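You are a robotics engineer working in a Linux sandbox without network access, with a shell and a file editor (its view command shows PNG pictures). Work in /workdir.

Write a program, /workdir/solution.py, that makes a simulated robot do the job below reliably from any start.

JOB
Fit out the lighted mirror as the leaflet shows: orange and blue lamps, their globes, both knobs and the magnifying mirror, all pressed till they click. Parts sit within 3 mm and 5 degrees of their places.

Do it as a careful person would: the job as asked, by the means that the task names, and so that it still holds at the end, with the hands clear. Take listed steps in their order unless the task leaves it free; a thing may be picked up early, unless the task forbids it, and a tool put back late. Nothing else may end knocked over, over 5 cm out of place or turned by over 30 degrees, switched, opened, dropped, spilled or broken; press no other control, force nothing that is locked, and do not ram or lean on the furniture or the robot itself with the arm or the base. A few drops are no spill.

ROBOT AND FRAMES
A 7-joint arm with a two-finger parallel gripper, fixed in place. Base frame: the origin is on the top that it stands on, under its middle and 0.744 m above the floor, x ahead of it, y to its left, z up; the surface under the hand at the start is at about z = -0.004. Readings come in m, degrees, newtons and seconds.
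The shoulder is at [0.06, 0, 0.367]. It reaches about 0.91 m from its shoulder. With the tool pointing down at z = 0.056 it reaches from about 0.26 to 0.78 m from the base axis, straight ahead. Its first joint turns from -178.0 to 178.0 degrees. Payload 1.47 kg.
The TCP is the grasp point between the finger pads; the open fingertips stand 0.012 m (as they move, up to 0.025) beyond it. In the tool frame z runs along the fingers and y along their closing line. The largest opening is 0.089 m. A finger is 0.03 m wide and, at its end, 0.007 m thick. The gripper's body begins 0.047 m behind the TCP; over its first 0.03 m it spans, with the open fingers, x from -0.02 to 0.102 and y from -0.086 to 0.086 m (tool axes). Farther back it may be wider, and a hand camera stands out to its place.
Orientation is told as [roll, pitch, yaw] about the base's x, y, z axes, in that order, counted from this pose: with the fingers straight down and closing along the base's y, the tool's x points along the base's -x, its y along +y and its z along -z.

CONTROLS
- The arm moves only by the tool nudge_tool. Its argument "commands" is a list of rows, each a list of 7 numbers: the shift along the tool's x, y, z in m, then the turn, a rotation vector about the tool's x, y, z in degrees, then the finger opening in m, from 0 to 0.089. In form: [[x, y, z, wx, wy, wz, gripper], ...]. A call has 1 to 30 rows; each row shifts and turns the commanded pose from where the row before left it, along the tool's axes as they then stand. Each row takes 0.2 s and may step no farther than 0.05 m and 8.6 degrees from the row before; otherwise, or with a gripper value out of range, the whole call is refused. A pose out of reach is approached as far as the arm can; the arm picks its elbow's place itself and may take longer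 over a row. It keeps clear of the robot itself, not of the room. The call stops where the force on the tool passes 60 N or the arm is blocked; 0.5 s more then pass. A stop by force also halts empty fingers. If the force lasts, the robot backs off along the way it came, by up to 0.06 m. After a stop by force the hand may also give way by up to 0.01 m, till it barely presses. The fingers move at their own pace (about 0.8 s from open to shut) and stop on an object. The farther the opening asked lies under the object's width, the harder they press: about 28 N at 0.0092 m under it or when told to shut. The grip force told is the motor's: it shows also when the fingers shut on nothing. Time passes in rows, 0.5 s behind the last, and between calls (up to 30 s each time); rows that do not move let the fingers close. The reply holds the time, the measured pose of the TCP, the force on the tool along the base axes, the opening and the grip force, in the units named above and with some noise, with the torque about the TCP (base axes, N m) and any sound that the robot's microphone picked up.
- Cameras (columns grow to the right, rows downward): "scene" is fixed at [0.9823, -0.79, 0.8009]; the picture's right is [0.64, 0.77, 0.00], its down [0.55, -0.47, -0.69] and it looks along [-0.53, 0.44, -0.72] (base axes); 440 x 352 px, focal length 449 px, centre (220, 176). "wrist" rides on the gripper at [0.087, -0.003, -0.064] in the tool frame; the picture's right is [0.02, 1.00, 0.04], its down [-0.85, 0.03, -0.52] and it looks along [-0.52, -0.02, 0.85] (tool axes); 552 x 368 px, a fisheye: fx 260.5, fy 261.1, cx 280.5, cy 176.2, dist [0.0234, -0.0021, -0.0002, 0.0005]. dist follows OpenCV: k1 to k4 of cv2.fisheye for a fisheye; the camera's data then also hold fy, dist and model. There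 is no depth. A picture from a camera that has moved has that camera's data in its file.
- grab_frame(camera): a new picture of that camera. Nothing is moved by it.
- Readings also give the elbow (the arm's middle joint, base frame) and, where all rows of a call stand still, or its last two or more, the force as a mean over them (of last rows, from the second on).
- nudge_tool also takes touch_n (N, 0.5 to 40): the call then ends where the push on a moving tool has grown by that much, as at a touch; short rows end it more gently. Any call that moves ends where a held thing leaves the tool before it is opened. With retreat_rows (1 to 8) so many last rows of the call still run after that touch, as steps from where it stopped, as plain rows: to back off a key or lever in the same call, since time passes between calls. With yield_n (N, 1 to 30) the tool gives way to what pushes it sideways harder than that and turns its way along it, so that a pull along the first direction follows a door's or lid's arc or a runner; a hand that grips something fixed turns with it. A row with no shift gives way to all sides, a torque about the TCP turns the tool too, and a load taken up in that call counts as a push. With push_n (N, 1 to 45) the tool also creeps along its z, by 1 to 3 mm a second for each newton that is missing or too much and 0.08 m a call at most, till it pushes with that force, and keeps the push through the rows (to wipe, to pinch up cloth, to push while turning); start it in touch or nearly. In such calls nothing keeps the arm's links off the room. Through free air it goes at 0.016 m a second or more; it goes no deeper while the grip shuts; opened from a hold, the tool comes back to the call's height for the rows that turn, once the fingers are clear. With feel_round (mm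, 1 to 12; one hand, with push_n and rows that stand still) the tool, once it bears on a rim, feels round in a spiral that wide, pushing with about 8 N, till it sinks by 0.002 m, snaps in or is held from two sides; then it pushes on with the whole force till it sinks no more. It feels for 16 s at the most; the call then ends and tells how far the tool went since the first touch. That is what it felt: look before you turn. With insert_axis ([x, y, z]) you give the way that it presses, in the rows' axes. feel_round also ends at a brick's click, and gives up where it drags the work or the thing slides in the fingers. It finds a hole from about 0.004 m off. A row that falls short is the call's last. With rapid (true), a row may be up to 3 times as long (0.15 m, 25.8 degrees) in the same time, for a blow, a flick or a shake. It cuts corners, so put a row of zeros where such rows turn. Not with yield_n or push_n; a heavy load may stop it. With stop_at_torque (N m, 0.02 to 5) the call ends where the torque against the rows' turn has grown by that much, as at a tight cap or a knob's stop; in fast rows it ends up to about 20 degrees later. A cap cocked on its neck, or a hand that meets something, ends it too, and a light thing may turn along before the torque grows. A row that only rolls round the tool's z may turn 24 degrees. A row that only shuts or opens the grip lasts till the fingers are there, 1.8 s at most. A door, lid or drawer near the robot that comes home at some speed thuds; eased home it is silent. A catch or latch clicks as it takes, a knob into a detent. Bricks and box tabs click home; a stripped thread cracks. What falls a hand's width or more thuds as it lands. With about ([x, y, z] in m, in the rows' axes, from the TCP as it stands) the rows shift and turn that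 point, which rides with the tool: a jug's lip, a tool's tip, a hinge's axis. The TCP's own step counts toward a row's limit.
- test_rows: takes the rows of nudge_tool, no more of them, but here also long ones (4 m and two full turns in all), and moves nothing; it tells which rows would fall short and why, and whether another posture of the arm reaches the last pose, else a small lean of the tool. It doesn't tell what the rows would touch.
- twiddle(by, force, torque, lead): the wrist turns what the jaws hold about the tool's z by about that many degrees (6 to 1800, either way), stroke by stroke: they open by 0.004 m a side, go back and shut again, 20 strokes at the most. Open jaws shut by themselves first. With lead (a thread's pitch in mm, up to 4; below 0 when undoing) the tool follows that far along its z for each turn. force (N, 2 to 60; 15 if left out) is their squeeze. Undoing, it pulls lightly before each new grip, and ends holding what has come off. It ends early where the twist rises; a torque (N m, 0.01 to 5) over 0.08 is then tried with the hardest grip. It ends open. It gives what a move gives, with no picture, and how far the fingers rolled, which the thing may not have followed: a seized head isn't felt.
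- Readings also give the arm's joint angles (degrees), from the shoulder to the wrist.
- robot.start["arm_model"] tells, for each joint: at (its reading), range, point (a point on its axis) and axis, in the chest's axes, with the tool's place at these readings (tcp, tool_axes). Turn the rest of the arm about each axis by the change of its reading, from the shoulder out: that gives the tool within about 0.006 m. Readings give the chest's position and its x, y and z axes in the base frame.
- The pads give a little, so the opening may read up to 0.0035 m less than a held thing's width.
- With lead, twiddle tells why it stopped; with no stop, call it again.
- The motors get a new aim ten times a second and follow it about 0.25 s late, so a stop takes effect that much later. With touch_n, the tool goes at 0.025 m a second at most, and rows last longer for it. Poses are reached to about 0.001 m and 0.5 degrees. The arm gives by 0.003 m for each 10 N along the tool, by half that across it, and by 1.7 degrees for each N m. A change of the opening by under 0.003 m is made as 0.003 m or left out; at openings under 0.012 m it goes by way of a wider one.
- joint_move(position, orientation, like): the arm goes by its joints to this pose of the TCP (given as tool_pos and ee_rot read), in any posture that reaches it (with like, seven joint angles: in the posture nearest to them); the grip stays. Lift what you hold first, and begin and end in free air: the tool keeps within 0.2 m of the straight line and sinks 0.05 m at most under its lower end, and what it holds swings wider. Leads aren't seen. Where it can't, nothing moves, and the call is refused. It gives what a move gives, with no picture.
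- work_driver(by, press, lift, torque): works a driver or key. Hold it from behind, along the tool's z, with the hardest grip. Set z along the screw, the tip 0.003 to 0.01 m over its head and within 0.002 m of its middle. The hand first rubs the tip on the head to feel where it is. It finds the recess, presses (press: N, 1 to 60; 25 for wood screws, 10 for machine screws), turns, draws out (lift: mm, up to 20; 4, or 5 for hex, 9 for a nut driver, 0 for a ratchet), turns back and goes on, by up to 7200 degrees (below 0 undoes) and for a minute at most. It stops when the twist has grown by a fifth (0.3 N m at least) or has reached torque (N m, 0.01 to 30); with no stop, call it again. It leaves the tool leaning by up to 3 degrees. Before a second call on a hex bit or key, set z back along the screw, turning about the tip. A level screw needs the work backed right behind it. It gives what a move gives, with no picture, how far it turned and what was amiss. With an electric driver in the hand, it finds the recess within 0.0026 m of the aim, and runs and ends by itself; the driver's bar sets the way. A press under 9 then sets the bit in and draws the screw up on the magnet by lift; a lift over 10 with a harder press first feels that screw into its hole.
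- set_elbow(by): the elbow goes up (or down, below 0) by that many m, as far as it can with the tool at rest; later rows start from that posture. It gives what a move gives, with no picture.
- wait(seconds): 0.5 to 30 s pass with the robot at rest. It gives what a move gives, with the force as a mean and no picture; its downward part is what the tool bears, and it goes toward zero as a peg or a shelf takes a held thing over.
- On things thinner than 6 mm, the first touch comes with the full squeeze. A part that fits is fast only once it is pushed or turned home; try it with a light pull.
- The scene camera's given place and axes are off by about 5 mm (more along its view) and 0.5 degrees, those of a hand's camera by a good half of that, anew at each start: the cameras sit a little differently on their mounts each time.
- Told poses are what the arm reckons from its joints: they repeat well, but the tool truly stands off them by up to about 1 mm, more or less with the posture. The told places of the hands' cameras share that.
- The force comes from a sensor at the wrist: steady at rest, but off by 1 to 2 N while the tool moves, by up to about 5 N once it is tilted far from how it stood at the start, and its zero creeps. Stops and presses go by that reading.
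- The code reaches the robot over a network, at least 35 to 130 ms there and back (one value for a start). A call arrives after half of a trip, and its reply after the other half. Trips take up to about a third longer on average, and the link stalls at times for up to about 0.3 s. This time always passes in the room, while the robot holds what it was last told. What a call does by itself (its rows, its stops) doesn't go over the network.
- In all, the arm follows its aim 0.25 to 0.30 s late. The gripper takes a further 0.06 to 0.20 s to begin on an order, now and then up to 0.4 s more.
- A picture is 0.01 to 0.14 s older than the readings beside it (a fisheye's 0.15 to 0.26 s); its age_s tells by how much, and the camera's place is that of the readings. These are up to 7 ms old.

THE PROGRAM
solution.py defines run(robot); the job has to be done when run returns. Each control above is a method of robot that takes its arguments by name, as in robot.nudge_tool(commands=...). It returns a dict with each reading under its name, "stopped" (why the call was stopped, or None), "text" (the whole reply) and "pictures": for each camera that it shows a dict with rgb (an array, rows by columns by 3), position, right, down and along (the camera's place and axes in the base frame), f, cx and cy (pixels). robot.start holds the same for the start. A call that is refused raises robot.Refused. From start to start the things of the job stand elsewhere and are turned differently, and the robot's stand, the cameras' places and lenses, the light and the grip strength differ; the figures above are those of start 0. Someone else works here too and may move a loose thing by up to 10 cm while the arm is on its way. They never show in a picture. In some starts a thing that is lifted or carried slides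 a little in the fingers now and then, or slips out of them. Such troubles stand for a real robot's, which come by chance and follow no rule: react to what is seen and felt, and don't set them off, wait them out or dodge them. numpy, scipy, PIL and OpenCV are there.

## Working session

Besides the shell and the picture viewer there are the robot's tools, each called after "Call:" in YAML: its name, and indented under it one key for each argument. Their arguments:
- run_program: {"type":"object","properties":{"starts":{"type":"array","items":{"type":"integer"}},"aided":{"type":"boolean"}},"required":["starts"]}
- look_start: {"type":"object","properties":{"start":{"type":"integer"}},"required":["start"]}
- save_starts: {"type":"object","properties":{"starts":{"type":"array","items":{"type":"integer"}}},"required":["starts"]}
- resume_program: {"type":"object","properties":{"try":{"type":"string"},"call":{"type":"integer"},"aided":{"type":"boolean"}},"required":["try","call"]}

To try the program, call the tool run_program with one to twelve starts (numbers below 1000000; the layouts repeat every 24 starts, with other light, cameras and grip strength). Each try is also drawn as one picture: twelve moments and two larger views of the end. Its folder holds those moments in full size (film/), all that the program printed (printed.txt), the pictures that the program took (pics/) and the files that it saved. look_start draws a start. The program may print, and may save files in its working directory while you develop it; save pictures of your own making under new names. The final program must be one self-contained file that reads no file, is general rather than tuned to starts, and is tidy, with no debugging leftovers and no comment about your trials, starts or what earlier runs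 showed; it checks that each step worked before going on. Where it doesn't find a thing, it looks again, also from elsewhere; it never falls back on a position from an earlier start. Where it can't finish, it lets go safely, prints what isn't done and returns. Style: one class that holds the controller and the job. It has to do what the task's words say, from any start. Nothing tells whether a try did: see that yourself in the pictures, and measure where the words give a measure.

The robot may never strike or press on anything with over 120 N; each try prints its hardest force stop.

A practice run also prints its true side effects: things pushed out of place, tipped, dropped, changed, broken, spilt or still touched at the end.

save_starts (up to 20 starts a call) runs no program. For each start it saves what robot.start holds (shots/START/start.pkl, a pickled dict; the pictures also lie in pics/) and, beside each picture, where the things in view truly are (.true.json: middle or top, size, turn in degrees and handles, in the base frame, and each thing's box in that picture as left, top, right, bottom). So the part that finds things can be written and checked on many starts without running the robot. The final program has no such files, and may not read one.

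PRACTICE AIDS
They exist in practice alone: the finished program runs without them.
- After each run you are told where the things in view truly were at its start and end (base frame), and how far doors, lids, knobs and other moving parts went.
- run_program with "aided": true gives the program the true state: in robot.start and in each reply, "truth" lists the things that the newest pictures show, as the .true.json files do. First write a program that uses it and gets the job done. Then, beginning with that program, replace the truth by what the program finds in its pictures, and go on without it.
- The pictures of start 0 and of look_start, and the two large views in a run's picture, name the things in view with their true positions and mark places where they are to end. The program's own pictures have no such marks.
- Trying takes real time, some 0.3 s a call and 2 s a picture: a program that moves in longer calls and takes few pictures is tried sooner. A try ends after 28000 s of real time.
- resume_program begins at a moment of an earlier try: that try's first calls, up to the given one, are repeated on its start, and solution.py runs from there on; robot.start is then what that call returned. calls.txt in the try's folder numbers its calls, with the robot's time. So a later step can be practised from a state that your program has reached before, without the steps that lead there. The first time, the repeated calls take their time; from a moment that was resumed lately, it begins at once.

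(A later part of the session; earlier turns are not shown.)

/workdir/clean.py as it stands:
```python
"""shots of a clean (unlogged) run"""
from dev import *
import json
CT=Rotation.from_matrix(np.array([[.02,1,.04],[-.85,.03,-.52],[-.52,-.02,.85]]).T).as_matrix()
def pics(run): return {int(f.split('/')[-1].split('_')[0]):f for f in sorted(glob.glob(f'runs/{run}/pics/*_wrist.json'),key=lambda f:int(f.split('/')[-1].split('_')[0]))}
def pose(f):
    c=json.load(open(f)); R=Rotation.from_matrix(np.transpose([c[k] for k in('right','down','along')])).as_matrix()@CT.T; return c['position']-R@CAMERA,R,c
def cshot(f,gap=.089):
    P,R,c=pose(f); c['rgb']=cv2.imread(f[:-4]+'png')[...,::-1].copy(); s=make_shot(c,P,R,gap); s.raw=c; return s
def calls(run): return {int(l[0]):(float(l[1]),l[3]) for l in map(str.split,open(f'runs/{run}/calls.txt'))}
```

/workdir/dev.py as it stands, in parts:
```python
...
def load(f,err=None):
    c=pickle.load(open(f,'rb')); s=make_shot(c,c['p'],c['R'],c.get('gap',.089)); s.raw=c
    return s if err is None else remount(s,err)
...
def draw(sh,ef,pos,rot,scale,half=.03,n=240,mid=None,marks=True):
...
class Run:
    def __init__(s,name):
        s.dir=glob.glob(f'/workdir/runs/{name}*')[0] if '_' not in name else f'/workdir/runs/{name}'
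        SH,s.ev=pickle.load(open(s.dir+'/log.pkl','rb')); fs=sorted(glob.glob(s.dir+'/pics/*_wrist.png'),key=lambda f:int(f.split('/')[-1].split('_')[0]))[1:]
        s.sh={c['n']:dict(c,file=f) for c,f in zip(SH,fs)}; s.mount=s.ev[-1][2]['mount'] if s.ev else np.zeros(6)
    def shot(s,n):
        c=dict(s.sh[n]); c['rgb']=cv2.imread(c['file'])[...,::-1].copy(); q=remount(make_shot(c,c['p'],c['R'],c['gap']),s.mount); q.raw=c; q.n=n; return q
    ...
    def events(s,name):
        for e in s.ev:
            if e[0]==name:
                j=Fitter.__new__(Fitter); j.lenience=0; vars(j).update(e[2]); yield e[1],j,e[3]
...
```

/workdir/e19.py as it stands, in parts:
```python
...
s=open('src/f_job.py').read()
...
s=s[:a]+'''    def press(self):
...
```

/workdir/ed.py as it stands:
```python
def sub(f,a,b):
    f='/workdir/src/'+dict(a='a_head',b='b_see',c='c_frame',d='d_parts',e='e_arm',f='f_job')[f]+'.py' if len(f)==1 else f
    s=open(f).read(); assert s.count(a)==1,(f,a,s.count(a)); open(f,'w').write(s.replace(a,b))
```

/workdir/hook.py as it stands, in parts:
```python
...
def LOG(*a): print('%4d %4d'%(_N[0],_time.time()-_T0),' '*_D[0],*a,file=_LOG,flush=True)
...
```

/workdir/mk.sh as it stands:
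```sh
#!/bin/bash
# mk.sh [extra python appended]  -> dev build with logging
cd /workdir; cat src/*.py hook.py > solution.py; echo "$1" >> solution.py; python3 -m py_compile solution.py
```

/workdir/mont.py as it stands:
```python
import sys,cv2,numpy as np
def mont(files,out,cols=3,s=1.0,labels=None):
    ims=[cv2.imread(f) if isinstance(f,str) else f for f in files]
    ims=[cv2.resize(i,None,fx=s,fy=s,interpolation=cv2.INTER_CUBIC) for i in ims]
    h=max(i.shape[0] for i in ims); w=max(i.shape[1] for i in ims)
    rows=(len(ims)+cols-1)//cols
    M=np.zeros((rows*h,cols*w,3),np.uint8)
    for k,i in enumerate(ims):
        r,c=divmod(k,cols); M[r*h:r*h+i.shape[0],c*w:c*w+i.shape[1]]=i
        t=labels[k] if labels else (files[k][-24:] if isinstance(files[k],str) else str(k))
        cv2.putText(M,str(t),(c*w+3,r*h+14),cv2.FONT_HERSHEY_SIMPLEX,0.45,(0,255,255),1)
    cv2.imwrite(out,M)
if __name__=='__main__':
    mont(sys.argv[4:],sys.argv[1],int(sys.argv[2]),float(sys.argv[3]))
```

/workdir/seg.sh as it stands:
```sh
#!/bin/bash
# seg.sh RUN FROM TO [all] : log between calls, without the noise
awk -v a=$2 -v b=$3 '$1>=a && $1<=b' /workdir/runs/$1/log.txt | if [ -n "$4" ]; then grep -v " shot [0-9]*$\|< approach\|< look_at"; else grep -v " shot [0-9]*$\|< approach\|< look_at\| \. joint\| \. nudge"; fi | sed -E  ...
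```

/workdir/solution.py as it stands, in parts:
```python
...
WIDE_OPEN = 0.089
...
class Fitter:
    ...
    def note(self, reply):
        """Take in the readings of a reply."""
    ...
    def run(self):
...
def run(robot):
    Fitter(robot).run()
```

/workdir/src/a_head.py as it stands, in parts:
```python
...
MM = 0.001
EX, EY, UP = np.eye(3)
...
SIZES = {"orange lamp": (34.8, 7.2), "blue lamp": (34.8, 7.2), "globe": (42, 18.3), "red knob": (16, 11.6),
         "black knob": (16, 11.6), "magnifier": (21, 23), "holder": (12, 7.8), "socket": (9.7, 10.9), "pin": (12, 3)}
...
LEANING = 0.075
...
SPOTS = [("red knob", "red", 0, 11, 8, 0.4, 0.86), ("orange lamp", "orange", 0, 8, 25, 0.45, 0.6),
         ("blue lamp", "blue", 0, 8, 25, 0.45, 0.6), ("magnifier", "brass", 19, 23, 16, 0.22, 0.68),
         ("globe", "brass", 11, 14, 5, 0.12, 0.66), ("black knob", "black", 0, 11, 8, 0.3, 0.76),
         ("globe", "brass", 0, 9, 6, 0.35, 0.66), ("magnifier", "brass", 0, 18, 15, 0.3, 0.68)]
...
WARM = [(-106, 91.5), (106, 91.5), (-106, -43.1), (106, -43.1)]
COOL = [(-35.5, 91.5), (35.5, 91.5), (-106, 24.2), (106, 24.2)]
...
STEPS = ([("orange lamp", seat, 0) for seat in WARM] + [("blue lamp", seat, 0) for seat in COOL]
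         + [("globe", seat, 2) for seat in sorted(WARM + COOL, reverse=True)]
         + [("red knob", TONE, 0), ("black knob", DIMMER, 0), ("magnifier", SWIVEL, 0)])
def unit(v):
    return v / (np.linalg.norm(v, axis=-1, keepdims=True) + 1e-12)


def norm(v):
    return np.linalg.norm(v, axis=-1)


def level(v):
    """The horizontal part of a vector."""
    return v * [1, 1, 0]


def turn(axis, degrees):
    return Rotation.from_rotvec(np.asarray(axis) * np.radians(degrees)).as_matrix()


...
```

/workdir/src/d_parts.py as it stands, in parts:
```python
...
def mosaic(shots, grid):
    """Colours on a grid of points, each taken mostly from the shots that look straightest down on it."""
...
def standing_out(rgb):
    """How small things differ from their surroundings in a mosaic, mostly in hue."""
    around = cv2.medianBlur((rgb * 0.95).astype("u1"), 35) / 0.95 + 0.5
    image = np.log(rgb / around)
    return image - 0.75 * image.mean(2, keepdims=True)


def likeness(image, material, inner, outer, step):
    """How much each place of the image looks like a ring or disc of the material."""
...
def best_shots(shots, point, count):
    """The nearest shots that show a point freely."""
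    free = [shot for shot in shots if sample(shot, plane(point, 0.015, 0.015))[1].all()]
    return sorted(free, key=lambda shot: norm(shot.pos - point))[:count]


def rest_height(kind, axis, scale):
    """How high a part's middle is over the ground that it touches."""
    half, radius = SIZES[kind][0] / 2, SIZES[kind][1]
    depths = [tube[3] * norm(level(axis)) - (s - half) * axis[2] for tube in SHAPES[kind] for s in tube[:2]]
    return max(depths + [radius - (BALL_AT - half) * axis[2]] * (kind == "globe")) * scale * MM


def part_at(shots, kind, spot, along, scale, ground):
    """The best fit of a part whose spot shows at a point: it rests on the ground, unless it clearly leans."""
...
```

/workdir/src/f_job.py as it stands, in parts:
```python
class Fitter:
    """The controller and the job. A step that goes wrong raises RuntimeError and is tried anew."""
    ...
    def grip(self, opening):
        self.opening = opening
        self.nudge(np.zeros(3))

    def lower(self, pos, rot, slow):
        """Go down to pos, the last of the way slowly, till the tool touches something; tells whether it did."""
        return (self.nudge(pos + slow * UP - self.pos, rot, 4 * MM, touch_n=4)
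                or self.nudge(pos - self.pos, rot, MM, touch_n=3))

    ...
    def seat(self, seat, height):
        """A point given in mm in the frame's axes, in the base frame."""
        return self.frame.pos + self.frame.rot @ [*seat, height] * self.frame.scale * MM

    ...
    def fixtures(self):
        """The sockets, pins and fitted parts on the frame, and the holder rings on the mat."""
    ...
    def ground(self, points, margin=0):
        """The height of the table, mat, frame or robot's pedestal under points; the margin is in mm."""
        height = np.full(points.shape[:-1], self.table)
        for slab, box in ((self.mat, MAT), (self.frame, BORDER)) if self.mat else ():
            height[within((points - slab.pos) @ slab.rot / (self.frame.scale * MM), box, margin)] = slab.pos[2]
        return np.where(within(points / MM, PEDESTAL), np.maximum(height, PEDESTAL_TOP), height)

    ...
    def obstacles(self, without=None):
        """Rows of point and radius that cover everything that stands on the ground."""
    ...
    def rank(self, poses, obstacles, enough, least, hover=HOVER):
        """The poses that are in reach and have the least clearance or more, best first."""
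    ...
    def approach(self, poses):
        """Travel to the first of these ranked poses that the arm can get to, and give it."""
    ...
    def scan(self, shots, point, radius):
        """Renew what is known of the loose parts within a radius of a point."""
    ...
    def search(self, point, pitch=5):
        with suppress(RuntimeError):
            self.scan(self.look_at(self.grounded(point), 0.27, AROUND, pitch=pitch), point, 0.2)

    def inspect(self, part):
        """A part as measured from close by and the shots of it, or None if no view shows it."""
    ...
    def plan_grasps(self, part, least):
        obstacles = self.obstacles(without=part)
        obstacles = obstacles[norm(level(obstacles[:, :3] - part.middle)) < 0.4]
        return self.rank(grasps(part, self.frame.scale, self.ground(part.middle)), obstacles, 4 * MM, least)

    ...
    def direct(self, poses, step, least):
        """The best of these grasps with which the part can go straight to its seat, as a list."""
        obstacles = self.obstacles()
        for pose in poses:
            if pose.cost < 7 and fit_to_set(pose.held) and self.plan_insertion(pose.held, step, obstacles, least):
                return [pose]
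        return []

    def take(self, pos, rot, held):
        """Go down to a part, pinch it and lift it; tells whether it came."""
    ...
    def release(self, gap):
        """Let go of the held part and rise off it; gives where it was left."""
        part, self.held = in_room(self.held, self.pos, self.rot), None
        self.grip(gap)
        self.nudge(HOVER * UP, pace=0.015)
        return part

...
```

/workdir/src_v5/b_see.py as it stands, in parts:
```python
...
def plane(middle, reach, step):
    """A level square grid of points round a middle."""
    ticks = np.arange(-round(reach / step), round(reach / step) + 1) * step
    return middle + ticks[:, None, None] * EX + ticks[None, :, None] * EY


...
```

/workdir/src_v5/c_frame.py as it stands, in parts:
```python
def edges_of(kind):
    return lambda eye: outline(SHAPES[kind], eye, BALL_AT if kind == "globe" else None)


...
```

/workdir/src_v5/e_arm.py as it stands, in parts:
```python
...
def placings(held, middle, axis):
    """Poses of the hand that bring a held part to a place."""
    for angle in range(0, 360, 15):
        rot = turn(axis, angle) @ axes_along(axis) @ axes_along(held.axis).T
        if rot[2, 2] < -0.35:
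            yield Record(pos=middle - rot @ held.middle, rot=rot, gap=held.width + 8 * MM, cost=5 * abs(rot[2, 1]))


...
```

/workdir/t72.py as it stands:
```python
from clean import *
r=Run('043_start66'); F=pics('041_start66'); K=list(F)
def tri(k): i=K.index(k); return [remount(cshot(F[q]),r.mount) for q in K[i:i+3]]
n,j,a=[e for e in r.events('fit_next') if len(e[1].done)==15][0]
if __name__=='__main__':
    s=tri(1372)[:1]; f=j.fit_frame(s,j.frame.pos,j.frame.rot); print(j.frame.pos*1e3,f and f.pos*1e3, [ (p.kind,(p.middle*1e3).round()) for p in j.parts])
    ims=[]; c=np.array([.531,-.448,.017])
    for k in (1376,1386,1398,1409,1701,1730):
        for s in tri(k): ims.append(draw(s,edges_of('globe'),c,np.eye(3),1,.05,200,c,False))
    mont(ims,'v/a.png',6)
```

```bash
cd /workdir; python3 - <<'E'
from ed import sub
sub('f','[0.045, 0.05, 0.07, 0.07, 0.07, 0.07, 0.07, 0.07, 0.07, 0.075]','[0.045, 0.05, 0.05, 0.05, 0.07, 0.065, 0.065, 0.07, 0.07, 0.07]')
E
cat > t74.py <<'E'
from dev import *
R=pickle.load(open('d3.pkl','rb'))
def room(D): return (np.r_[D[:2],D[2],D[7],D[12:]]-[0.045, 0.05, 0.05, 0.05, 0.07, 0.065, 0.065, 0.07, 0.07, 0.07]).min()
print(len(R),[sum(room(r[0])<t*MM for r in R) for t in (0,3,6,12,18,36)])
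for r in R:
    if room(r[0])<4*MM and r[4]=='take':
        SH,EV=pickle.load(open('runs/'+r[2].replace('_','_start')+'/log.pkl','rb')); c=[c for c in SH if c['n']==r[3]][0]
        e=[e for e in EV if e[1]<=r[3]][-1]; j=Fitter.__new__(Fitter); vars(j).update(e[2]); step=tuple([e for e in EV if e[1]<=r[3] and e[0]=='pick'][-1][3][0])
        p=min(j.parts,key=lambda p:norm(level(p.middle-c['p']-.025*c['R'][:,2]))); P=j.plan_grasps(p,MM); D=j.direct(P,step,MM)
        print(r[2],r[3],int(room(r[0])*1e3),p.kind,(p.middle*1e3).astype(int),len(P),P and round(P[0].cost,1),len(D),end=' | ')
E
python3 t74.py
```

```text
1827 [np.int64(24), np.int64(32), np.int64(41), np.int64(48), np.int64(62), np.int64(147)]
032_23 1297 -12 globe [ 174 -652   14] 0 [] 0 | 033_16 799 2 globe [ 276 -704   19] 43 0.6 1 | 033_17 559 -13 blue lamp [ 343 -219   10] 311 0.6 1 | 035_37 1076 -3 globe [ 271 -571   14] 80 0.3 1 | 035_42 399 -8 blue lamp [333 -95   5] 469 0.2 0 | 035_47 1222 1 globe [ 174 -653   15] 156 0.3 1 | 036_25 1126 0 globe [ 350 -629   18] 76 0.4 1 | 036_30 1299 -6 globe [ 277 -589    9] 81 0.2 0 | 039_31 931 0 globe [ 190 -665   12] 35 1.3 1 | 039_34 1038 -6 globe [ 277 -598   19] 186 0.3 1 | 043_66 773 -6 blue lamp [332 -95   5] 468 0.2 0 | 043_66 1528 1 globe [ 261 -609   11] 46 0.4 1 | 043_90 575 -8 blue lamp [331 -95   5] 460 0.2 0 | 043_90 1323 1 globe [ 261 -608   10] 50 0.7 1 | 
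```

```bash
cd /workdir; cat > t75.py <<'E'
from dev import *
SH,EV=pickle.load(open('runs/032_start23/log.pkl','rb')); c=[c for c in SH if c['n']==1297][0]
e=[e for e in EV if e[1]<=1297][-1]; j=Fitter.__new__(Fitter); vars(j).update(e[2])
p=min(j.parts,key=lambda p:norm(level(p.middle-c['p']-.025*c['R'][:,2]))); print(p,[len(j.plan_grasps(p,l*MM)) for l in (1,-1,-3,-5)])
j.arm_room=lambda q,o:np.ones(len(q)); print([len(j.plan_grasps(p,l*MM)) for l in (1,-1)])
E
python3 t75.py; ./seg.sh 032_start23 1285 1297 | tail -8; cat > t76.py <<'E'
from t72 import *
import copy
j.parts=[p for p in j.parts if p.kind!='globe']
for k,pt,rad in ((1376,(518,-547),.2),(1386,(522,-338),.2),(1398,(690,-417),.2),(1409,(531,-392),.11),(1446,(361,-469),.2),(1701,(542,-492),.2),(1730,(542,-392),.11)):
    jj=copy.copy(j); t=time.time(); f=jj.scan(tri(k),np.array([*pt,0])*MM,rad)
    print(k,'%.0fs'%(time.time()-t),*['%s%s%s %.2f'%(p.kind,(p.middle*1e3).round(1),(p.axis*100).astype(int),p.score) for p in f])
E
python3 t76.py
```

```text
namespace(kind='globe', middle=array([ 0.17, -0.65,  0.01]), axis=array([0., 0., 1.]), score=np.float64(0.7879686621134891)) [0, 0, 0, 3]
[0, 0]
1292 > scan [shot1286, shot1289, shot1292] [ 174.7 -652. 14.7] 0.11
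1292 globe@[ 174.9 -652.1 14.7] ax[ 0 0 100] s0.76 l0.00
1292 < locate [globe@[ 174.9 -652.1 14.7] ax[ 0 0 100] s0.76 l0.00, [shot1286, shot1289, shot1292]]
1293 > approach [pose[ 175.4 -650. 37.9] yaw77 pitch14 roll0 gap49 cost9.7 room-4.3]
1297 fit fit_part [-0.1 0.1 0. ] 0.0deg s0.71
1297 fit fit_part [-0.1 0. 0. ] 0.0deg s0.77
1297 > take [ 175.3 -650. 37.9] arr globe@[-3.9 0. 23. ] ax[ 26 0 -97] s0.00 l0.00
1376 11s globe[ 540.2 -438.2   18.8][-12  10 -98] 0.82
1386 17s globe[ 542.1 -444.6   18.2][  4 -33 -93] 0.73
1398 12s globe[ 538.4 -447.2   16.3][80 59 -1] 0.77
1409 10s globe[ 541.  -440.6   19.9][ -2  -3 -99] 0.77
1446 13s
1701 10s globe[ 540.9 -439.9   20.2][ -1   3 -99] 0.80
1730 10s globe[ 540.6 -440.7   19.7][ -4  -2 -99] 0.78
```

```bash
cd /workdir; cat > e22.py <<'E'
from ed import sub
sub('a','125: LEANING, 160: 0.04}','135: LEANING, 180: 0}')
sub('f','''    def grounded(self''','''    def support(self, point, margin):
        """The height that a loose part over this point rests on: the top of a socket, or else the ground."""
        tops = [self.seat(seat, SIZES["socket"][0]) for seat in WARM + COOL]
        return next((top[2] for top in tops if norm(level(top - point)) < (9 + margin) * MM), self.ground(point, margin))

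    def grounded(self''')
sub('f','self.frame.scale, self.ground, self.fixtures()','self.frame.scale, self.support, self.fixtures()')
sub('f','''            proud = self.pos[2] - home[2]
''','''            proud = self.pos[2] - home[2]
            if proud < -3 * MM and not (self.stopped or self.clicked):
                self.entered = None
                raise RuntimeError("the part gives way in the fingers")
''')
E
python3 e22.py; python3 t76.py; cat > t77.py <<'E'
from dev import *
r=Run('043_start66')
for n,j,a in r.events('scan'):
    if n in (305,412,525):
        f=j.scan([r.shot(k) for k in a[0]],*a[1:]); print(n,*['%s%s%s %.2f'%(p.kind,(p.middle*1e3).round(1),(p.axis*100).astype(int),p.score) for p in f if 'orange' in p.kind or 'globe' in p.kind])
        for p in f:
            if p.middle[2]>.03: P=j.plan_grasps(p,MM); print(len(P),P and P[0].cost,len(j.direct(P,STEPS[1],MM)))
E
python3 t77.py
```

```text
1376 10s globe[ 542.  -439.    18.3][   0    0 -100] 0.85
1386 16s globe[ 541.7 -440.2   18.3][   0    0 -100] 0.81
1398 13s globe[ 539.9 -441.1   18.3][   0    0 -100] 0.84
1409 10s globe[ 540.9 -440.3   18.3][   0    0 -100] 0.85
1446 12s
1701 9s globe[ 540.9 -439.8   18.3][   0    0 -100] 0.88
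1730 9s globe[ 540.8 -440.4   18.3][   0    0 -100] 0.86
305 orange lamp[ 369.2 -201.5   39.6][-5 99  0] 0.84 globe[ 288.6 -296.3    8.4][-99   0  -1] 0.80
785 0.4322358542829228 0
412 orange lamp[ 369.1 -201.7   39.6][-16  98   0] 0.86 orange lamp[ 393.2 -121.5    5.3][99 -4  0] 0.85 globe[ 288.5 -296.2    8.4][-99   1  -1] 0.77
783 0.5457332124794592 0
525 globe[ 287.8 -297.     8. ][-98   0  17] 0.79 orange lamp[ 420.7 -214.8   29.9][ 8 99  0] 0.72
```

```bash
cd /workdir; cat > t78.py <<'E'
from dev import *
import os
for d in sorted(glob.glob('runs/03[569]_*')+glob.glob('runs/043_*')):
    if not os.path.exists(d+'/log.pkl'): continue
    r=Run(d[5:]); n,j,a=next(r.events('scan')); old=next(r.events('fit_next'))[1].parts
    f=j.scan([r.shot(k) for k in a[0]],*a[1:]); fm=lambda p:'%s%s%s%.2f'%(p.kind,(p.middle*1e3).astype(int),(p.axis*100).astype(int),p.score)
    same=lambda p,Q:any(q.kind==p.kind and norm(q.middle-p.middle)<.008 for q in Q)
    print(d[5:],len(old),len(f),'LOST',*[fm(p) for p in old if not same(p,f)],'NEW',*[fm(p) for p in f if not same(p,old)],flush=True)
E
nohup python3 t78.py > t78.out 2>&1 &
cat > t79.py <<'E'
from t72 import *
import base64,zlib,subprocess
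C=calls('041_start66'); G=[k for k in C if C[k][1]=='grab_frame']; call=dict(zip(K[1:],G))[1372]; print(call)
j.done=[s for s in STEPS[:16] if s!=('globe',(-106,24.2),2)]; j.parts=[p for p in j.parts if p.kind!='globe']; j.opening=WIDE_OPEN; j.lost_at=np.array([.35,-.49,0])
code="_ST=%r\ndef _sv(self):\n    import base64,zlib; vars(self).update(_pk.loads(zlib.decompress(base64.b64decode(_ST)))); self.note(self.robot.start); _N[0]=%d\nFitter.survey=_sv\n"%(base64.b64encode(zlib.compress(pickle.dumps(vars(j)))),call-1)
subprocess.run(['./mk.sh']); open('solution.py','a').write(code); print(len(j.done))
E
python3 t79.py
```

```text
1300
15
```

Call:
resume_program:
  try: "041_start66"
  call: 1299

```text
start 66: the program ran to its end; ended at 2532 s after 265 calls; force stops 1, the hardest at 110 N; side effects: none; picture: runs/045_start66/film.png
truly, at the start (base frame, m): mirror frame middle [0.474, -0.294, 0.016], turned 98.0 degrees; warm lamp middle [0.616, -0.065, 0.005], turned -124.0 degrees; lamp globe middle [0.539, -0.617, 0.019], turned 94.0 degrees; cool lamp middle [0.536, -0.038, 0.005], turned -92.0 degrees; lamp globe middle [0.602, -0.538, 0.019], turned 168.0 degrees; warm lamp middle [0.411, 0.092, -0.003], turned -168.0 degrees; lamp globe middle [0.262, -0.609, 0.011], turned 110.0 degrees; cool lamp middle [0.333, -0.096, 0.005], turned 94.0 degrees; lamp globe middle [0.311, -0.294, 0.019], turned 73.0 degrees; cool lamp middle [0.569, 0.098, -0.003], turned -83.0 degrees; lamp globe middle [0.43, -0.591, 0.019], turned -32.0 degrees; warm lamp middle [0.473, 0.048, -0.003], turned -70.0 degrees; lamp globe middle [0.493, -0.49, 0.019], turned -52.0 degrees; cool lamp middle [0.621, 0.055, -0.003], turned -80.0 degrees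; lamp globe middle [0.344, -0.652, 0.009], turned -180.0 degrees; warm lamp middle [0.366, 0.047, -0.003], turned 55.0 degrees
truly, at the end (base frame, m): mirror frame middle [0.475, -0.295, 0.016], turned 98.0 degrees; warm lamp middle [0.4, -0.413, 0.04], turned -109.0 degrees; lamp globe middle [0.533, -0.393, 0.046], turned 63.0 degrees; cool lamp middle [0.379, -0.273, 0.04], turned -99.0 degrees; lamp globe middle [0.466, -0.403, 0.046], turned 166.0 degrees; warm lamp middle [0.502, -0.185, 0.04], turned -128.0 degrees; lamp globe middle [0.4, -0.413, 0.046], turned 137.0 degrees; cool lamp middle [0.39, -0.344, 0.041], turned 10.0 degrees; lamp globe middle [0.39, -0.344, 0.046], turned 69.0 degrees; cool lamp middle [0.435, -0.194, 0.04], turned 59.0 degrees; lamp globe middle [0.38, -0.273, 0.047], turned -28.0 degrees; warm lamp middle [0.413, -0.134, 0.005], turned -84.0 degrees; lamp globe middle [0.369, -0.204, 0.046], turned -38.0 degrees; cool lamp middle [0.466, -0.403, 0.04], turned 89.0 degrees; lamp globe middle [0.435, -0.194, 0.046], turned -158.0 degrees; warm lamp middle [0.533, -0.393, 0.04], turned -86.0 degrees
Trouble with the globe: the part doesn't click.
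Trouble with the globe: the part isn't in its seat.
Stopped: list index out of range. Not fitted: .
calls 1564 secs 2457
```

```bash
cd /workdir; sed -E 's/ +/ /g' t78.out; ./seg.sh 045_start66 1299 1420 | grep -v "^[0-9]* [a-z ]*@.*l0.00$\|look_at\|> scan\|fit fit_frame\|gap89" | cut -c1-135 | head -50
```

```text
035_start24 19 19 LOST NEW
035_start29 19 18 LOST globe[ 604 -202 21][ 46 -88 -1]0.69 NEW
035_start36 19 19 LOST NEW
035_start37 19 19 LOST NEW
035_start40 19 19 LOST NEW
035_start42 19 19 LOST NEW
035_start46 19 19 LOST NEW
035_start47 18 18 LOST NEW
036_start25 19 19 LOST NEW
036_start26 19 19 LOST NEW
036_start27 19 19 LOST NEW
036_start28 19 19 LOST NEW
036_start30 18 18 LOST NEW
036_start36 19 19 LOST NEW
039_start31 19 19 LOST NEW
039_start32 19 19 LOST NEW
039_start34 19 19 LOST NEW
039_start35 20 20 LOST NEW
043_start66 19 19 LOST NEW
043_start90 19 19 LOST NEW
1299 > fit_next
1299 > check_frame
1301 > pick [globe, [-106, 24.2], 2]
1301 > locate globe
1320 < locate [globe@[ 439.7 -497.7 19. ] ax[ 0 0 100] s0.81 l0.00, [shot1314, shot1317, shot1320]]
1321 > approach [pose[ 436.3 -495. 37.3] yaw-218 pitch14 roll0 gap48 cost0.2 room8.4]
1324 fit fit_part [-0. -0.1 -0. ] 0.0deg s0.65
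1324 fit fit_part [-0. -0. 0.] 0.0deg s0.79
1324 > take [ 436.3 -495. 37.3] arr globe@[-0.5 0. 18.8] ax[ 26 0 -97] s0.00 l0.00
1329 < take True
1329 < pick True
1329 > fasten [[globe, [-106, 24.2], 2]]
1329 > find_catch [[globe, [-106, 24.2], 2]]
1329 > set_in [globe, [-106, 24.2], 2]
1329 > hover_over [globe, [-106, 24.2], 2]
1329 > approach [pose[ 461.6 -405.4 64.9] yaw-150 pitch15 roll0 gap44 cost3.0 room1.9..6]
1334 < hover_over pose[ 461.6 -405.4 64.9] yaw-150 pitch15 roll0 gap44 cost3.0 room1.9
1337 < set_in 4.531e-05
1339 > secure
1339 > feel_top [ 466.1 -402.9 66.5] 0.005
1340 > approach [pose[ 466.1 -402.9 90.8] yaw-135 pitch0 roll0 gap0 cost0.5 room9.1..24]
1343 < feel_top -0.0002346
1343 > press
1355 > approach [pose[ 466.1 -402.9 60.6] yaw-141 pitch0 roll0 gap48 cost0.0 room5.0..539]
1357 > take [ 466.1 -402.9 60.6] arr globe@[ 0. 0. 15.2] ax[ 0 0 -100] s0.00 l0.00
1362 < take True
1362 < secure False
1362 ! fasten the part doesn't click
1362 > recover [globe, [-106, 24.2], 2]
1363 > lay_down [globe, [-106, 24.2], 2]
1363 > approach [pose[ 417.4 -499.8 35.3] yaw-150 pitch0 roll0 gap44 cost0.1 room5.1, pose[ 417.4 -499.8 35.3] yaw-150 pitch0 roll0 gap
1368 > check_frame
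1372 > secure
1372 > feel_top [ 466.5 -403.3 66.5] 0.005
1373 > approach [pose[ 466.5 -403.3 90.8] yaw-150 pitch0 roll0 gap0 cost0.5 room9.1..24]
1376 < feel_top -0.004135
1376 ! secure the part isn't in its seat
1376 > recover [globe, [-106, 24.2], 2]
1387 > check_frame
1390 > pick [globe, [-106, 24.2], 2]
1390 > locate globe
1400 < locate [globe@[ 601.8 -538.3 19. ] ax[ 0 0 100] s0.85 l0.00, [shot1394, shot1397, shot1400]]
1401 > approach [pose[ 597.5 -537.4 37.3] yaw-192 pitch14 roll0 gap48 cost0.3 room16.6]
1405 fit fit_part [-0.1 0.1 0. ] 0.0deg s0.76
1405 fit fit_part [-0. 0. 0.] 0.0deg s0.85
1405 > take [ 597.5 -537.3 37.3] arr globe@[-0.5 0. 18.8] ax[ 26 0 -97] s0.00 l0.00
1410 < take True
1410 < pick True
1410 > fasten [[globe, [-106, 24.2], 2]]
1410 > find_catch [[globe, [-106, 24.2], 2]]
```

```bash
cd /workdir; cat > t80.py <<'E'
from dev import *
import dev
r=Run('035_start29'); n,j,a=next(r.events('scan')); S=[r.shot(k) for k in a[0]]; c=np.array([604,-202,15])*MM
pa=dev.part_at
def spy(views,kind,spot,*b):
    p=pa(views,kind,spot,*b)
    if norm(spot-c)<.04: print(kind,(spot*1e3).round(),(p.middle*1e3).round(),p.axis,round(p.score,2))
    return p
dev.part_at=spy; j.scan(S,c,.06)
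V=best_shots(S,c,6); print([unit(s.pos-c)[2].round(2) for s in V])
cv2.imwrite('v/a.png',np.hstack([draw(s,edges_of('globe'),c,np.eye(3),1,.05,180,c,False) for s in V]))
E
python3 t80.py; grep -m3 "globe@\[ *\(59\|60\|61\)[0-9.]* -\(19\|20\|21\)" runs/035_start29/log.txt
cat > x7.py <<'E'
STEPS[:]=STEPS[8:11]
def _move(self,part,spot,axes):
    part=self.inspect(part)[0]; ob=self.obstacles(without=part)
    for pose in sorted(self.plan_grasps(part,2*MM),key=lambda p:p.cost-8*p.held.axis[2]):
        P=[q for ax in axes for q in self.rank(placings(pose.held,self.grounded(spot)+rest_height('globe',ax,self.frame.scale)*UP,ax),ob,4*MM,MM)[:1]]
        if P: break
    self.grip(pose.gap); self.approach([pose]); self.take(pose.pos,pose.rot,pose.held); self.parts=[p for p in self.parts if p is not part]
    pose=self.approach(P); self.lower(pose.pos-2*MM*UP,pose.rot,10*MM); part=self.release(pose.gap); self.parts.append(part); return part
_fn=Fitter.fit_next
def _f2(self):
    try:
        G=[p for p in self.parts if p.kind=='globe']; part=min(G,key=lambda p:norm(p.middle-self.seat((-260,-40),0))); spot=part.middle
        part=_move(self,part,spot,[turn(UP,y)@EX for y in (0,90,180,270)])
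        self.search(spot); part=min((p for p in self.parts if p.kind=='globe'),key=lambda p:norm(p.middle-spot))
        ob=cKDTree(np.array([p.middle for p in self.parts if p is not part]))
        to=max((self.seat((x,y),0) for x in ((-200,),(-160,),(-158,))[len(self.done)] for y in (-90,-45,0,45)),key=lambda s:ob.query(s)[0])
        part=_move(self,part,to,[-UP]); self.parts=[p for p in self.parts if p.kind!='globe' or norm(p.middle-to)>.03]; self.search(to)
        LOG('FLIPPED',to*1e3)
    except Exception: print(_tb.format_exc()[-300:])
    return _fn(self)
Fitter.fit_next=_f2
Fitter.wanted=lambda self,kind:[p for p in self.parts if p.kind==kind and p.axis[2]<.7] or [p for p in self.parts if p.kind==kind]
E
./mk.sh "$(cat x7.py)"
```

```text
globe [ 589. -174.   10.] [ 575. -186.   22.] [-1.   -0.07 -0.02] 0.43
globe [ 600. -205.   10.] [ 606. -209.   22.] [ 0.72 -0.7  -0.02] 0.45
globe [ 576. -196.   10.] [ 595. -208.   22.] [ 0.42 -0.91 -0.02] 0.6
globe [ 594. -190.   10.] [ 604. -205.   22.] [ 0.38 -0.93 -0.02] 0.6
magnifier [ 598. -187.   10.] [ 596. -191.   27.] [0.04 1.   0.  ] 0.53
[np.float64(0.98), np.float64(0.94), np.float64(0.93), np.float64(0.88), np.float64(0.84), np.float64(0.81)]
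 215  475      globe@[ 604.2 -202.6   21.8] ax[ 46 -89  -2] s0.69 l0.00
```

View /workdir/v/a.png

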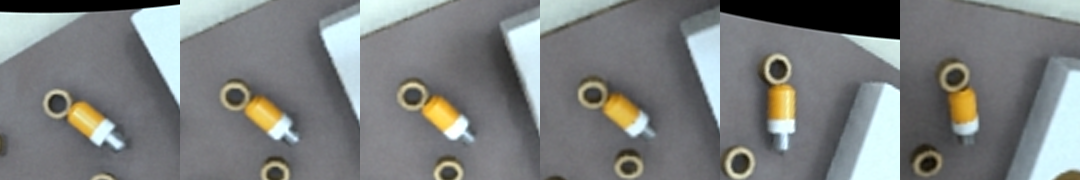

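```bash
cd /workdir; cat > t80.py <<'E'
from dev import *
r=Run('035_start29'); n,j,a=next(r.events('scan')); S=[r.shot(k) for k in a[0]]; c=np.array([600,-200,15])*MM
g=j.grounded(plane(c,.09,1.5*MM))+7*MM*UP; rgb=mosaic(S,g); like=likeness(standing_out(rgb),'orange',0,8,1.5/j.frame.scale); like[norm(level(g-c))>.02]=0
p=np.unravel_index(like.argmax(),like.shape); b=cv2.GaussianBlur(rgb,(0,0),2)[p]; print(g[p]*1e3,like[p],b,-np.diff(np.log(b)))
print(min((norm(level(f.middle-g[p])),f.kind) for f in j.fixtures()), j.cloud[norm(level(j.cloud-g[p]))<.02]*1e3)
q=part_at(best_shots(S,g[p],4),'orange lamp',g[p],25,j.frame.scale,j.support); print(q.middle*1e3,q.axis,q.score)
E
python3 t80.py; grep -m3 "orange lamp@\[ *\(59\|60\|61\)[0-9.]* *-\(19\|20\|21\)" runs/035_start29/log.txt
```

```text
[ 594.   -189.5     9.83] 0.7403745981242628 [225.98 189.59  93.13] [0.18 0.71]
(np.float64(0.01459491028108463), 'holder') []
[ 584.93 -192.78   10.29] [0.95 0.32 0.  ] 0.8701684230061719
```

Call:
run_program:
  starts: [2,5]
  aided: true

```text
start 2: the program ran to its end; ended at 696 s after 459 calls; force stops 0; side effects: none; picture: runs/046_start2/film.png
truly, at the start (base frame, m): mirror frame middle [0.466, -0.336, 0.019], turned 91.0 degrees; warm lamp middle [0.369, 0.074, -0.001], turned 81.0 degrees; lamp globe middle [0.539, -0.677, 0.021], turned -106.0 degrees; cool lamp middle [0.433, -0.073, 0.007], turned -152.0 degrees; lamp globe middle [0.539, -0.513, 0.021], turned 144.0 degrees; warm lamp middle [0.61, 0.016, -0.001], turned -3.0 degrees; lamp globe middle [0.302, -0.554, 0.021], turned 158.0 degrees; cool lamp middle [0.442, -0.015, 0.007], turned 167.0 degrees; lamp globe middle [0.479, -0.549, 0.021], turned -114.0 degrees; cool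 lamp middle [0.366, -0.034, 0.007], turned 153.0 degrees; lamp globe middle [0.371, -0.645, 0.021], turned -80.0 degrees; warm lamp middle [0.553, -0.066, 0.007], turned 142.0 degrees; lamp globe middle [0.288, -0.477, 0.021], turned -98.0 degrees; cool lamp middle [0.435, -0.164, 0.007], turned 133.0 degrees; lamp globe middle [0.282, -0.389, 0.021], turned -48.0 degrees; warm lamp middle [0.489, -0.08, 0.007], turned -138.0 degrees
truly, at the end (base frame, m): mirror frame middle [0.466, -0.336, 0.019], turned 91.0 degrees; warm lamp middle [0.369, 0.074, -0.001], turned 81.0 degrees; lamp globe middle [0.539, -0.677, 0.021], turned -106.0 degrees; cool lamp middle [0.433, -0.073, 0.007], turned -152.0 degrees; lamp globe middle [0.44, -0.228, 0.049], turned 151.0 degrees; warm lamp middle [0.61, 0.016, -0.001], turned -3.0 degrees; lamp globe middle [0.302, -0.554, 0.021], turned 158.0 degrees; cool lamp middle [0.442, -0.015, 0.007], turned 167.0 degrees; lamp globe middle [0.479, -0.549, 0.021], turned -114.0 degrees; cool lamp middle [0.366, -0.034, 0.007], turned 153.0 degrees; lamp globe middle [0.371, -0.645, 0.021], turned -80.0 degrees; warm lamp middle [0.553, -0.066, 0.007], turned 142.0 degrees; lamp globe middle [0.288, -0.477, 0.021], turned -98.0 degrees; cool lamp middle [0.435, -0.164, 0.007], turned 133.0 degrees; lamp globe middle [0.371, -0.229, 0.049], turned -33.0 degrees; warm lamp middle [0.489, -0.08, 0.007], turned -138.0 degrees
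          ~~~~~~~~~^^^^^^^^^^^^^^^^^^^^^^^^^^^^^
  File "solution.py", line 1264, in g
    try: r=f(self,*a,**k)
           ~^^^^^^^^^^^^^
  File "solution.py", line 1005, in take
    raise RuntimeError("the fingers didn't get down to the part")
RuntimeError: the fingers didn't get down to the part

          ~~~~~~~~~^^^^^^^^^^^^^^^^^^^^^^^^^^^^^
  File "solution.py", line 1264, in g
    try: r=f(self,*a,**k)
           ~^^^^^^^^^^^^^
  File "solution.py", line 1005, in take
    raise RuntimeError("the fingers didn't get down to the part")
RuntimeError: the fingers didn't get down to the part

          ~~~~~~~~~^^^^^^^^^^^^^^^^^^^^^^^^^^^^^
  File "solution.py", line 1264, in g
    try: r=f(self,*a,**k)
           ~^^^^^^^^^^^^^
  File "solution.py", line 1005, in take
    raise RuntimeError("the fingers didn't get down to the part")
RuntimeError: the fingers didn't get down to the part

All parts are fitted.
calls 459 secs 851

start 5: the program ran to its end; ended at 560 s after 397 calls; force stops 0; side effects: none; picture: runs/046_start5/film.png
truly, at the start (base frame, m): mirror frame middle [0.493, -0.375, 0.021], turned 87.0 degrees; warm lamp middle [0.412, -0.053, 0.01], turned -50.0 degrees; lamp globe middle [0.573, -0.66, 0.024], turned -169.0 degrees; cool lamp middle [0.399, -0.177, 0.01], turned -127.0 degrees; lamp globe middle [0.353, -0.654, 0.024], turned 18.0 degrees; warm lamp middle [0.464, -0.08, 0.01], turned 86.0 degrees; lamp globe middle [0.479, -0.712, 0.024], turned 80.0 degrees; cool lamp middle [0.547, -0.012, 0.002], turned -1.0 degrees; lamp globe middle [0.49, -0.659, 0.024], turned 24.0 degrees; cool lamp middle [0.596, -0.078, 0.01], turned 64.0 degrees; lamp globe middle [0.353, -0.547, 0.024], turned -54.0 degrees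; warm lamp middle [0.358, -0.182, 0.01], turned 141.0 degrees; lamp globe middle [0.192, -0.707, 0.016], turned 15.0 degrees; cool lamp middle [0.57, -0.211, 0.01], turned -68.0 degrees; lamp globe middle [0.227, -0.618, 0.016], turned -178.0 degrees; warm lamp middle [0.618, 0.007, 0.002], turned 48.0 degrees
truly, at the end (base frame, m): mirror frame middle [0.493, -0.375, 0.021], turned 87.0 degrees; warm lamp middle [0.413, -0.052, 0.01], turned 35.0 degrees; lamp globe middle [0.543, -0.268, 0.052], turned -136.0 degrees; cool lamp middle [0.401, -0.178, 0.01], turned -42.0 degrees; lamp globe middle [0.354, -0.654, 0.024], turned 18.0 degrees; warm lamp middle [0.46, -0.08, 0.01], turned 173.0 degrees; lamp globe middle [0.479, -0.713, 0.024], turned 80.0 degrees; cool lamp middle [0.547, -0.012, 0.002], turned -1.0 degrees; lamp globe middle [0.404, -0.261, 0.052], turned 165.0 degrees; cool lamp middle [0.592, -0.076, 0.01], turned 151.0 degrees; lamp globe middle [0.353, -0.547, 0.024], turned -54.0 degrees; warm lamp middle [0.355, -0.186, 0.01], turned -132.0 degrees; lamp globe middle [0.192, -0.707, 0.016], turned 15.0 degrees; cool lamp middle [0.566, -0.213, 0.01], turned -156.0 degrees; lamp globe middle [0.227, -0.618, 0.016], turned -178.0 degrees; warm lamp middle [0.618, 0.007, 0.002], turned 48.0 degrees
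10*MM); part=self.release(pose.gap); self.parts.append(part); return part
  File "solution.py", line 1264, in g
    try: r=f(self,*a,**k)
           ~^^^^^^^^^^^^^
  File "solution.py", line 825, in approach
    raise RuntimeError("no clear pose is in reach")
RuntimeError: no clear pose is in reach

          ~~~~~~~~~^^^^^^^^^^^^^^^^^^^^^^^^^^^^^
  File "solution.py", line 1264, in g
    try: r=f(self,*a,**k)
           ~^^^^^^^^^^^^^
  File "solution.py", line 1005, in take
    raise RuntimeError("the fingers didn't get down to the part")
RuntimeError: the fingers didn't get down to the part

10*MM); part=self.release(pose.gap); self.parts.append(part); return part
  File "solution.py", line 1264, in g
    try: r=f(self,*a,**k)
           ~^^^^^^^^^^^^^
  File "solution.py", line 825, in approach
    raise RuntimeError("no clear pose is in reach")
RuntimeError: no clear pose is in reach

All parts are fitted.
calls 397 secs 683
```

```bash
cd /workdir; for s in 2 5; do grep -B7 "! take" runs/046_start$s/log.txt | grep "< approach\|> take\|STOP" | sed -E 's/ +/ /g' | cut -c1-140; done; grep -A12 "< take True" runs/046_start5/log.txt | grep -v "joint\|> app" | sed -E 's/ +/ /g' | cut -c1-140 | head -8;  grep -B22 "! approach" runs/046_start5/log.txt | grep "globe@\|approach" | sed -E 's/ +/ /g' | cut -c1-140 | head -8
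cat > t81.py <<'E'
from dev import *
import os
H={}; seen=set()
for d in sorted(glob.glob('runs/029_*')+glob.glob('runs/03[23569]_*')+glob.glob('runs/043_*'))[::-1]:
    st=d.split('start')[1]
    if not os.path.exists(d+'/log.pkl') or st in seen: continue
    seen.add(st); r=Run(d[5:]); n,j,a=next(r.events('scan')); S=[r.shot(k) for k in a[0]]
    P=[]
    for n,jj,_ in r.events('pick'): P+=[p for p in jj.parts if .76<p.score<1 and p.kind!='globe' and not any(norm(p.middle-q.middle)<.02 for q in P)]
    for p in P:
        sp=[s for s in SPOTS if s[0]==p.kind][-1]; c=p.middle+(sp[4]-SIZES[p.kind][0]/2)*MM*p.axis
        V=best_shots(S,c,12); g=j.grounded(plane(c,.045,1.5*MM))+7*MM*UP; rgb=mosaic(V,g); like=likeness(standing_out(rgb),*sp[1:4],1.5/j.frame.scale); like[norm(level(g-c))>.006]=0
        k=np.unravel_index(like.argmax(),like.shape)
        if like[k]>sp[5]: H.setdefault(p.kind,[]).append((*-np.diff(np.log(cv2.GaussianBlur(rgb,(0,0),2)[k])),like[k],int(st)))
pickle.dump(H,open('d4.pkl','wb'))
for k,v in H.items():
    v=np.array(v); print(k,len(v))
    for c in (0,1,2): o=np.argsort(v[:,c]); print('  ',*['%.2f(%d)'%(v[i,c],v[i,3]) for i in [*o[:5],o[len(o)//2],*o[-4:]]])
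E
python3 t81.py
```

```text
 229 326 < approach pose[ 471.4 -544.7 43.6] yaw-205 pitch54 roll0 gap43 cost6.6 room9.1
 229 326 > take [ 471.4 -544.7 43.6] arr globe@[-13. 0. 20.1] ax[ 82 0 -57] s0.00 l0.00
 230 328 . nudge [ 469.8 -554.2 113.5] F [ 1.4 -1.8 -1.5] g43.2 STOP the forearm leant on something, up to 69 N hardest press of base, trunk
 342 572 < approach pose[ 471.2 -544.6 43.6] yaw-205 pitch54 roll0 gap43 cost6.5 room8.8
 342 572 > take [ 471.2 -544.6 43.6] arr globe@[-13. 0. 20.1] ax[ 82 0 -57] s0.00 l0.00
 343 574 . nudge [ 470.1 -554. 114.4] F [ 1.3 -2. -1.6] g43.2 STOP the forearm leant on something, up to 68 N hardest press of base, trunk o
 416 752 < approach pose[ 471.2 -544.7 43.6] yaw-205 pitch54 roll0 gap43 cost6.6 room8.8
 416 752 > take [ 471.2 -544.7 43.6] arr globe@[-13. 0. 20.1] ax[ 82 0 -57] s0.00 l0.00
 417 755 . nudge [ 468.5 -554.6 110.9] F [ 1.2 -2.2 -2. ] g43.2 STOP the forearm leant on something, up to 66 N hardest press of base, trunk
 288 450 < approach pose[ 566.5 -656.9 41.8] yaw-205 pitch54 roll0 gap43 cost4.3 room2.6
 288 450 > take [ 566.5 -656.9 41.8] arr globe@[-10. 0. 15.7] ax[ 82 0 -57] s0.00 l0.00
 224 323 < take True
 224 323 ! approach no clear pose is in reach
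 224 323 > fit_next
 224 323 > check_frame
 224 323 > look_at [ 492.7 -375.2 28.5] 0.28 []
 226 327 < approach pose[ 489.7 -374.5 224.9] yaw59 pitch5 roll0 gap89 cost5.5 room20.0
 228 329 shot 228
 228 329 < look_at [shot228]
 213 298 globe@[ 489.4 -658.5 24.6] ax[ 0 0 100] s0.90 l0.00
 213 298 globe@[ 572.8 -659.8 24.6] ax[ 0 0 100] s0.89 l0.00
 213 298 globe@[ 478.8 -712. 24.6] ax[ 0 0 100] s0.85 l0.00
 214 307 > approach [pose[ 485.7 -654. 43.8] yaw-51 pitch-24 roll0 gap43 cost4.0 room2.2]
 219 313 < approach pose[ 485.7 -654. 43.8] yaw-51 pitch-24 roll0 gap43 cost4.0 room2.2
 219 313 > take [ 485.7 -654. 43.8] arr globe@[ 2.9 0. 19.9] ax[-42 0 -91] s0.00 l0.00
 224 323 > approach []
 224 323 ! approach no clear pose is in reach
red knob 62
   0.61(24) 0.67(1) 0.68(15) 0.71(32) 0.75(13) 0.96(29) 1.16(13) 1.17(7) 1.19(3) 1.24(7)
   -0.20(25) -0.19(17) -0.16(1) -0.15(30) -0.15(23) 0.01(16) 0.14(9) 0.15(21) 0.24(2) 0.34(19)
   0.42(15) 0.42(19) 0.44(2) 0.45(1) 0.47(16) 0.66(21) 0.89(27) 0.90(26) 0.91(24) 0.91(47)
orange lamp 141
   0.17(29) 0.18(29) 0.19(26) 0.20(29) 0.20(29) 0.35(16) 0.44(25) 0.45(25) 0.45(20) 0.47(25)
   0.43(13) 0.45(46) 0.50(23) 0.51(4) 0.52(34) 0.73(25) 1.11(19) 1.15(40) 1.18(19) 1.25(19)
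   0.55(13) 0.58(20) 0.59(20) 0.63(2) 0.63(16) 0.80(6) 0.89(30) 0.89(46) 0.89(90) 0.90(42)
blue lamp 139
   -0.63(29) -0.62(21) -0.60(21) -0.60(29) -0.60(22) -0.44(47) -0.33(16) -0.33(15) -0.31(4) -0.31(2)
   -0.36(7) -0.36(16) -0.35(25) -0.34(7) -0.34(7) -0.23(40) -0.16(32) -0.16(42) -0.15(36) -0.15(36)
   0.56(21) 0.59(6) 0.63(2) 0.65(22) 0.65(13) 0.78(31) 0.90(27) 0.90(36) 0.91(12) 0.91(12)
black knob 35
   -0.13(29) -0.08(22) -0.05(34) -0.05(40) -0.04(21) 0.03(35) 0.08(37) 0.09(12) 0.10(2) 0.11(20)
   -0.14(29) -0.12(25) -0.11(31) -0.10(7) -0.09(21) -0.04(20) 0.01(2) 0.01(36) 0.02(47) 0.03(12)
   0.37(2) 0.39(47) 0.42(6) 0.44(20) 0.46(23) 0.57(4) 0.74(32) 0.76(37) 0.76(25) 0.81(24)
magnifier 1
   0.16(13) 0.16(13) 0.16(13)
   0.27(13) 0.27(13) 0.27(13)
   0.30(13) 0.30(13) 0.30(13)
```

```bash
cd /workdir; awk '$1>=219 && $1<=231' runs/046_start2/log.txt | grep "joint\|nudge\|REF" | sed -E 's/ +/ /g' | cut -c1-420;  awk '$1>=283 && $1<=291' runs/046_start5/log.txt | grep "joint\|nudge\|REF" | sed -E 's/ +/ /g' | cut -c1-320
```

```text
 219 290 . nudge [ 429.5 -576. 120.8] F [ 0.6 -0.1 0. ] g88.8 
 222 293 . nudge [ 450.8 -505. 120.7] F [ 0. -0.7 0. ] g88.8 
 225 321 . nudge [ 451.2 -504.9 120.5] F [ 0. -0.2 -0.1] g43.2 
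 226 323 . joint [ 458.2 -517.9 113.7] F [ 1. -1. -0.6] g43.2 [-79 50 24 89 19 37 -43] 
 227 324 . joint [ 464.5 -531.4 113. ] F [ 1.6 -1.7 -1. ] g43.2 [-99 60 49 101 38 10 -86] 
 228 325 . joint [ 471.8 -544.8 113.9] F [ 1.4 -1.8 -0.8] g43.2 [-105 79 71 100 54 -21 -129] 
 229 326 . joint [ 471.5 -547.8 99.1] F [ 1.5 -1.7 -0.9] g43.2 [-106 85 74 97 57 -24 -138] the forearm leant on something, up to 22 N
 230 328 . nudge [ 469.8 -554.2 113.5] F [ 1.4 -1.8 -1.5] g43.2 STOP the forearm leant on something, up to 69 N hardest press of base, trunk or arm so far: 69 N stops so far: 1 stopped in row 6: the arm was blocked (forearm on something outside); the commanded pose is now the measured one
 231 328 . nudge [ 469.9 -554.3 113.5] F [ 1.6 -1.7 -1.3] g88.4 hardest press of base, trunk or arm so far: 69 N stops so far: 1
 285 447 . nudge [ 524.8 -583.2 106. ] F [ 0.1 -0.2 0.4] g44.0 
 286 448 . joint [ 537.8 -609.4 101.4] F [-0.2 -0.6 0.3] g44.0 [-59 63 9 68 13 21 -25] 
 287 449 . joint [ 552.8 -632.8 96.3] F [-0.2 -0.2 0.7] g44.0 [-65 71 20 61 28 17 -58] 
 288 450 . joint [ 566.3 -657.9 91.9] F [-0.2 -0.5 0.1] g44.0 [-67 80 30 51 42 11 -87] 
 289 452 . nudge [ 567.1 -656. 47.7] F [-0.4 -0.1 0.2] g44.0 
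 290 453 . nudge [ 567.2 -659.3 47.5] F [ 0. -0.4 0.3] g44.0 the forearm leant on something, up to 25 N
 291 454 . nudge [ 567.7 -659.2 47.6] F [-0.1 -0.5 0.7] g88.8 the forearm leant on something, up to 30 N
```

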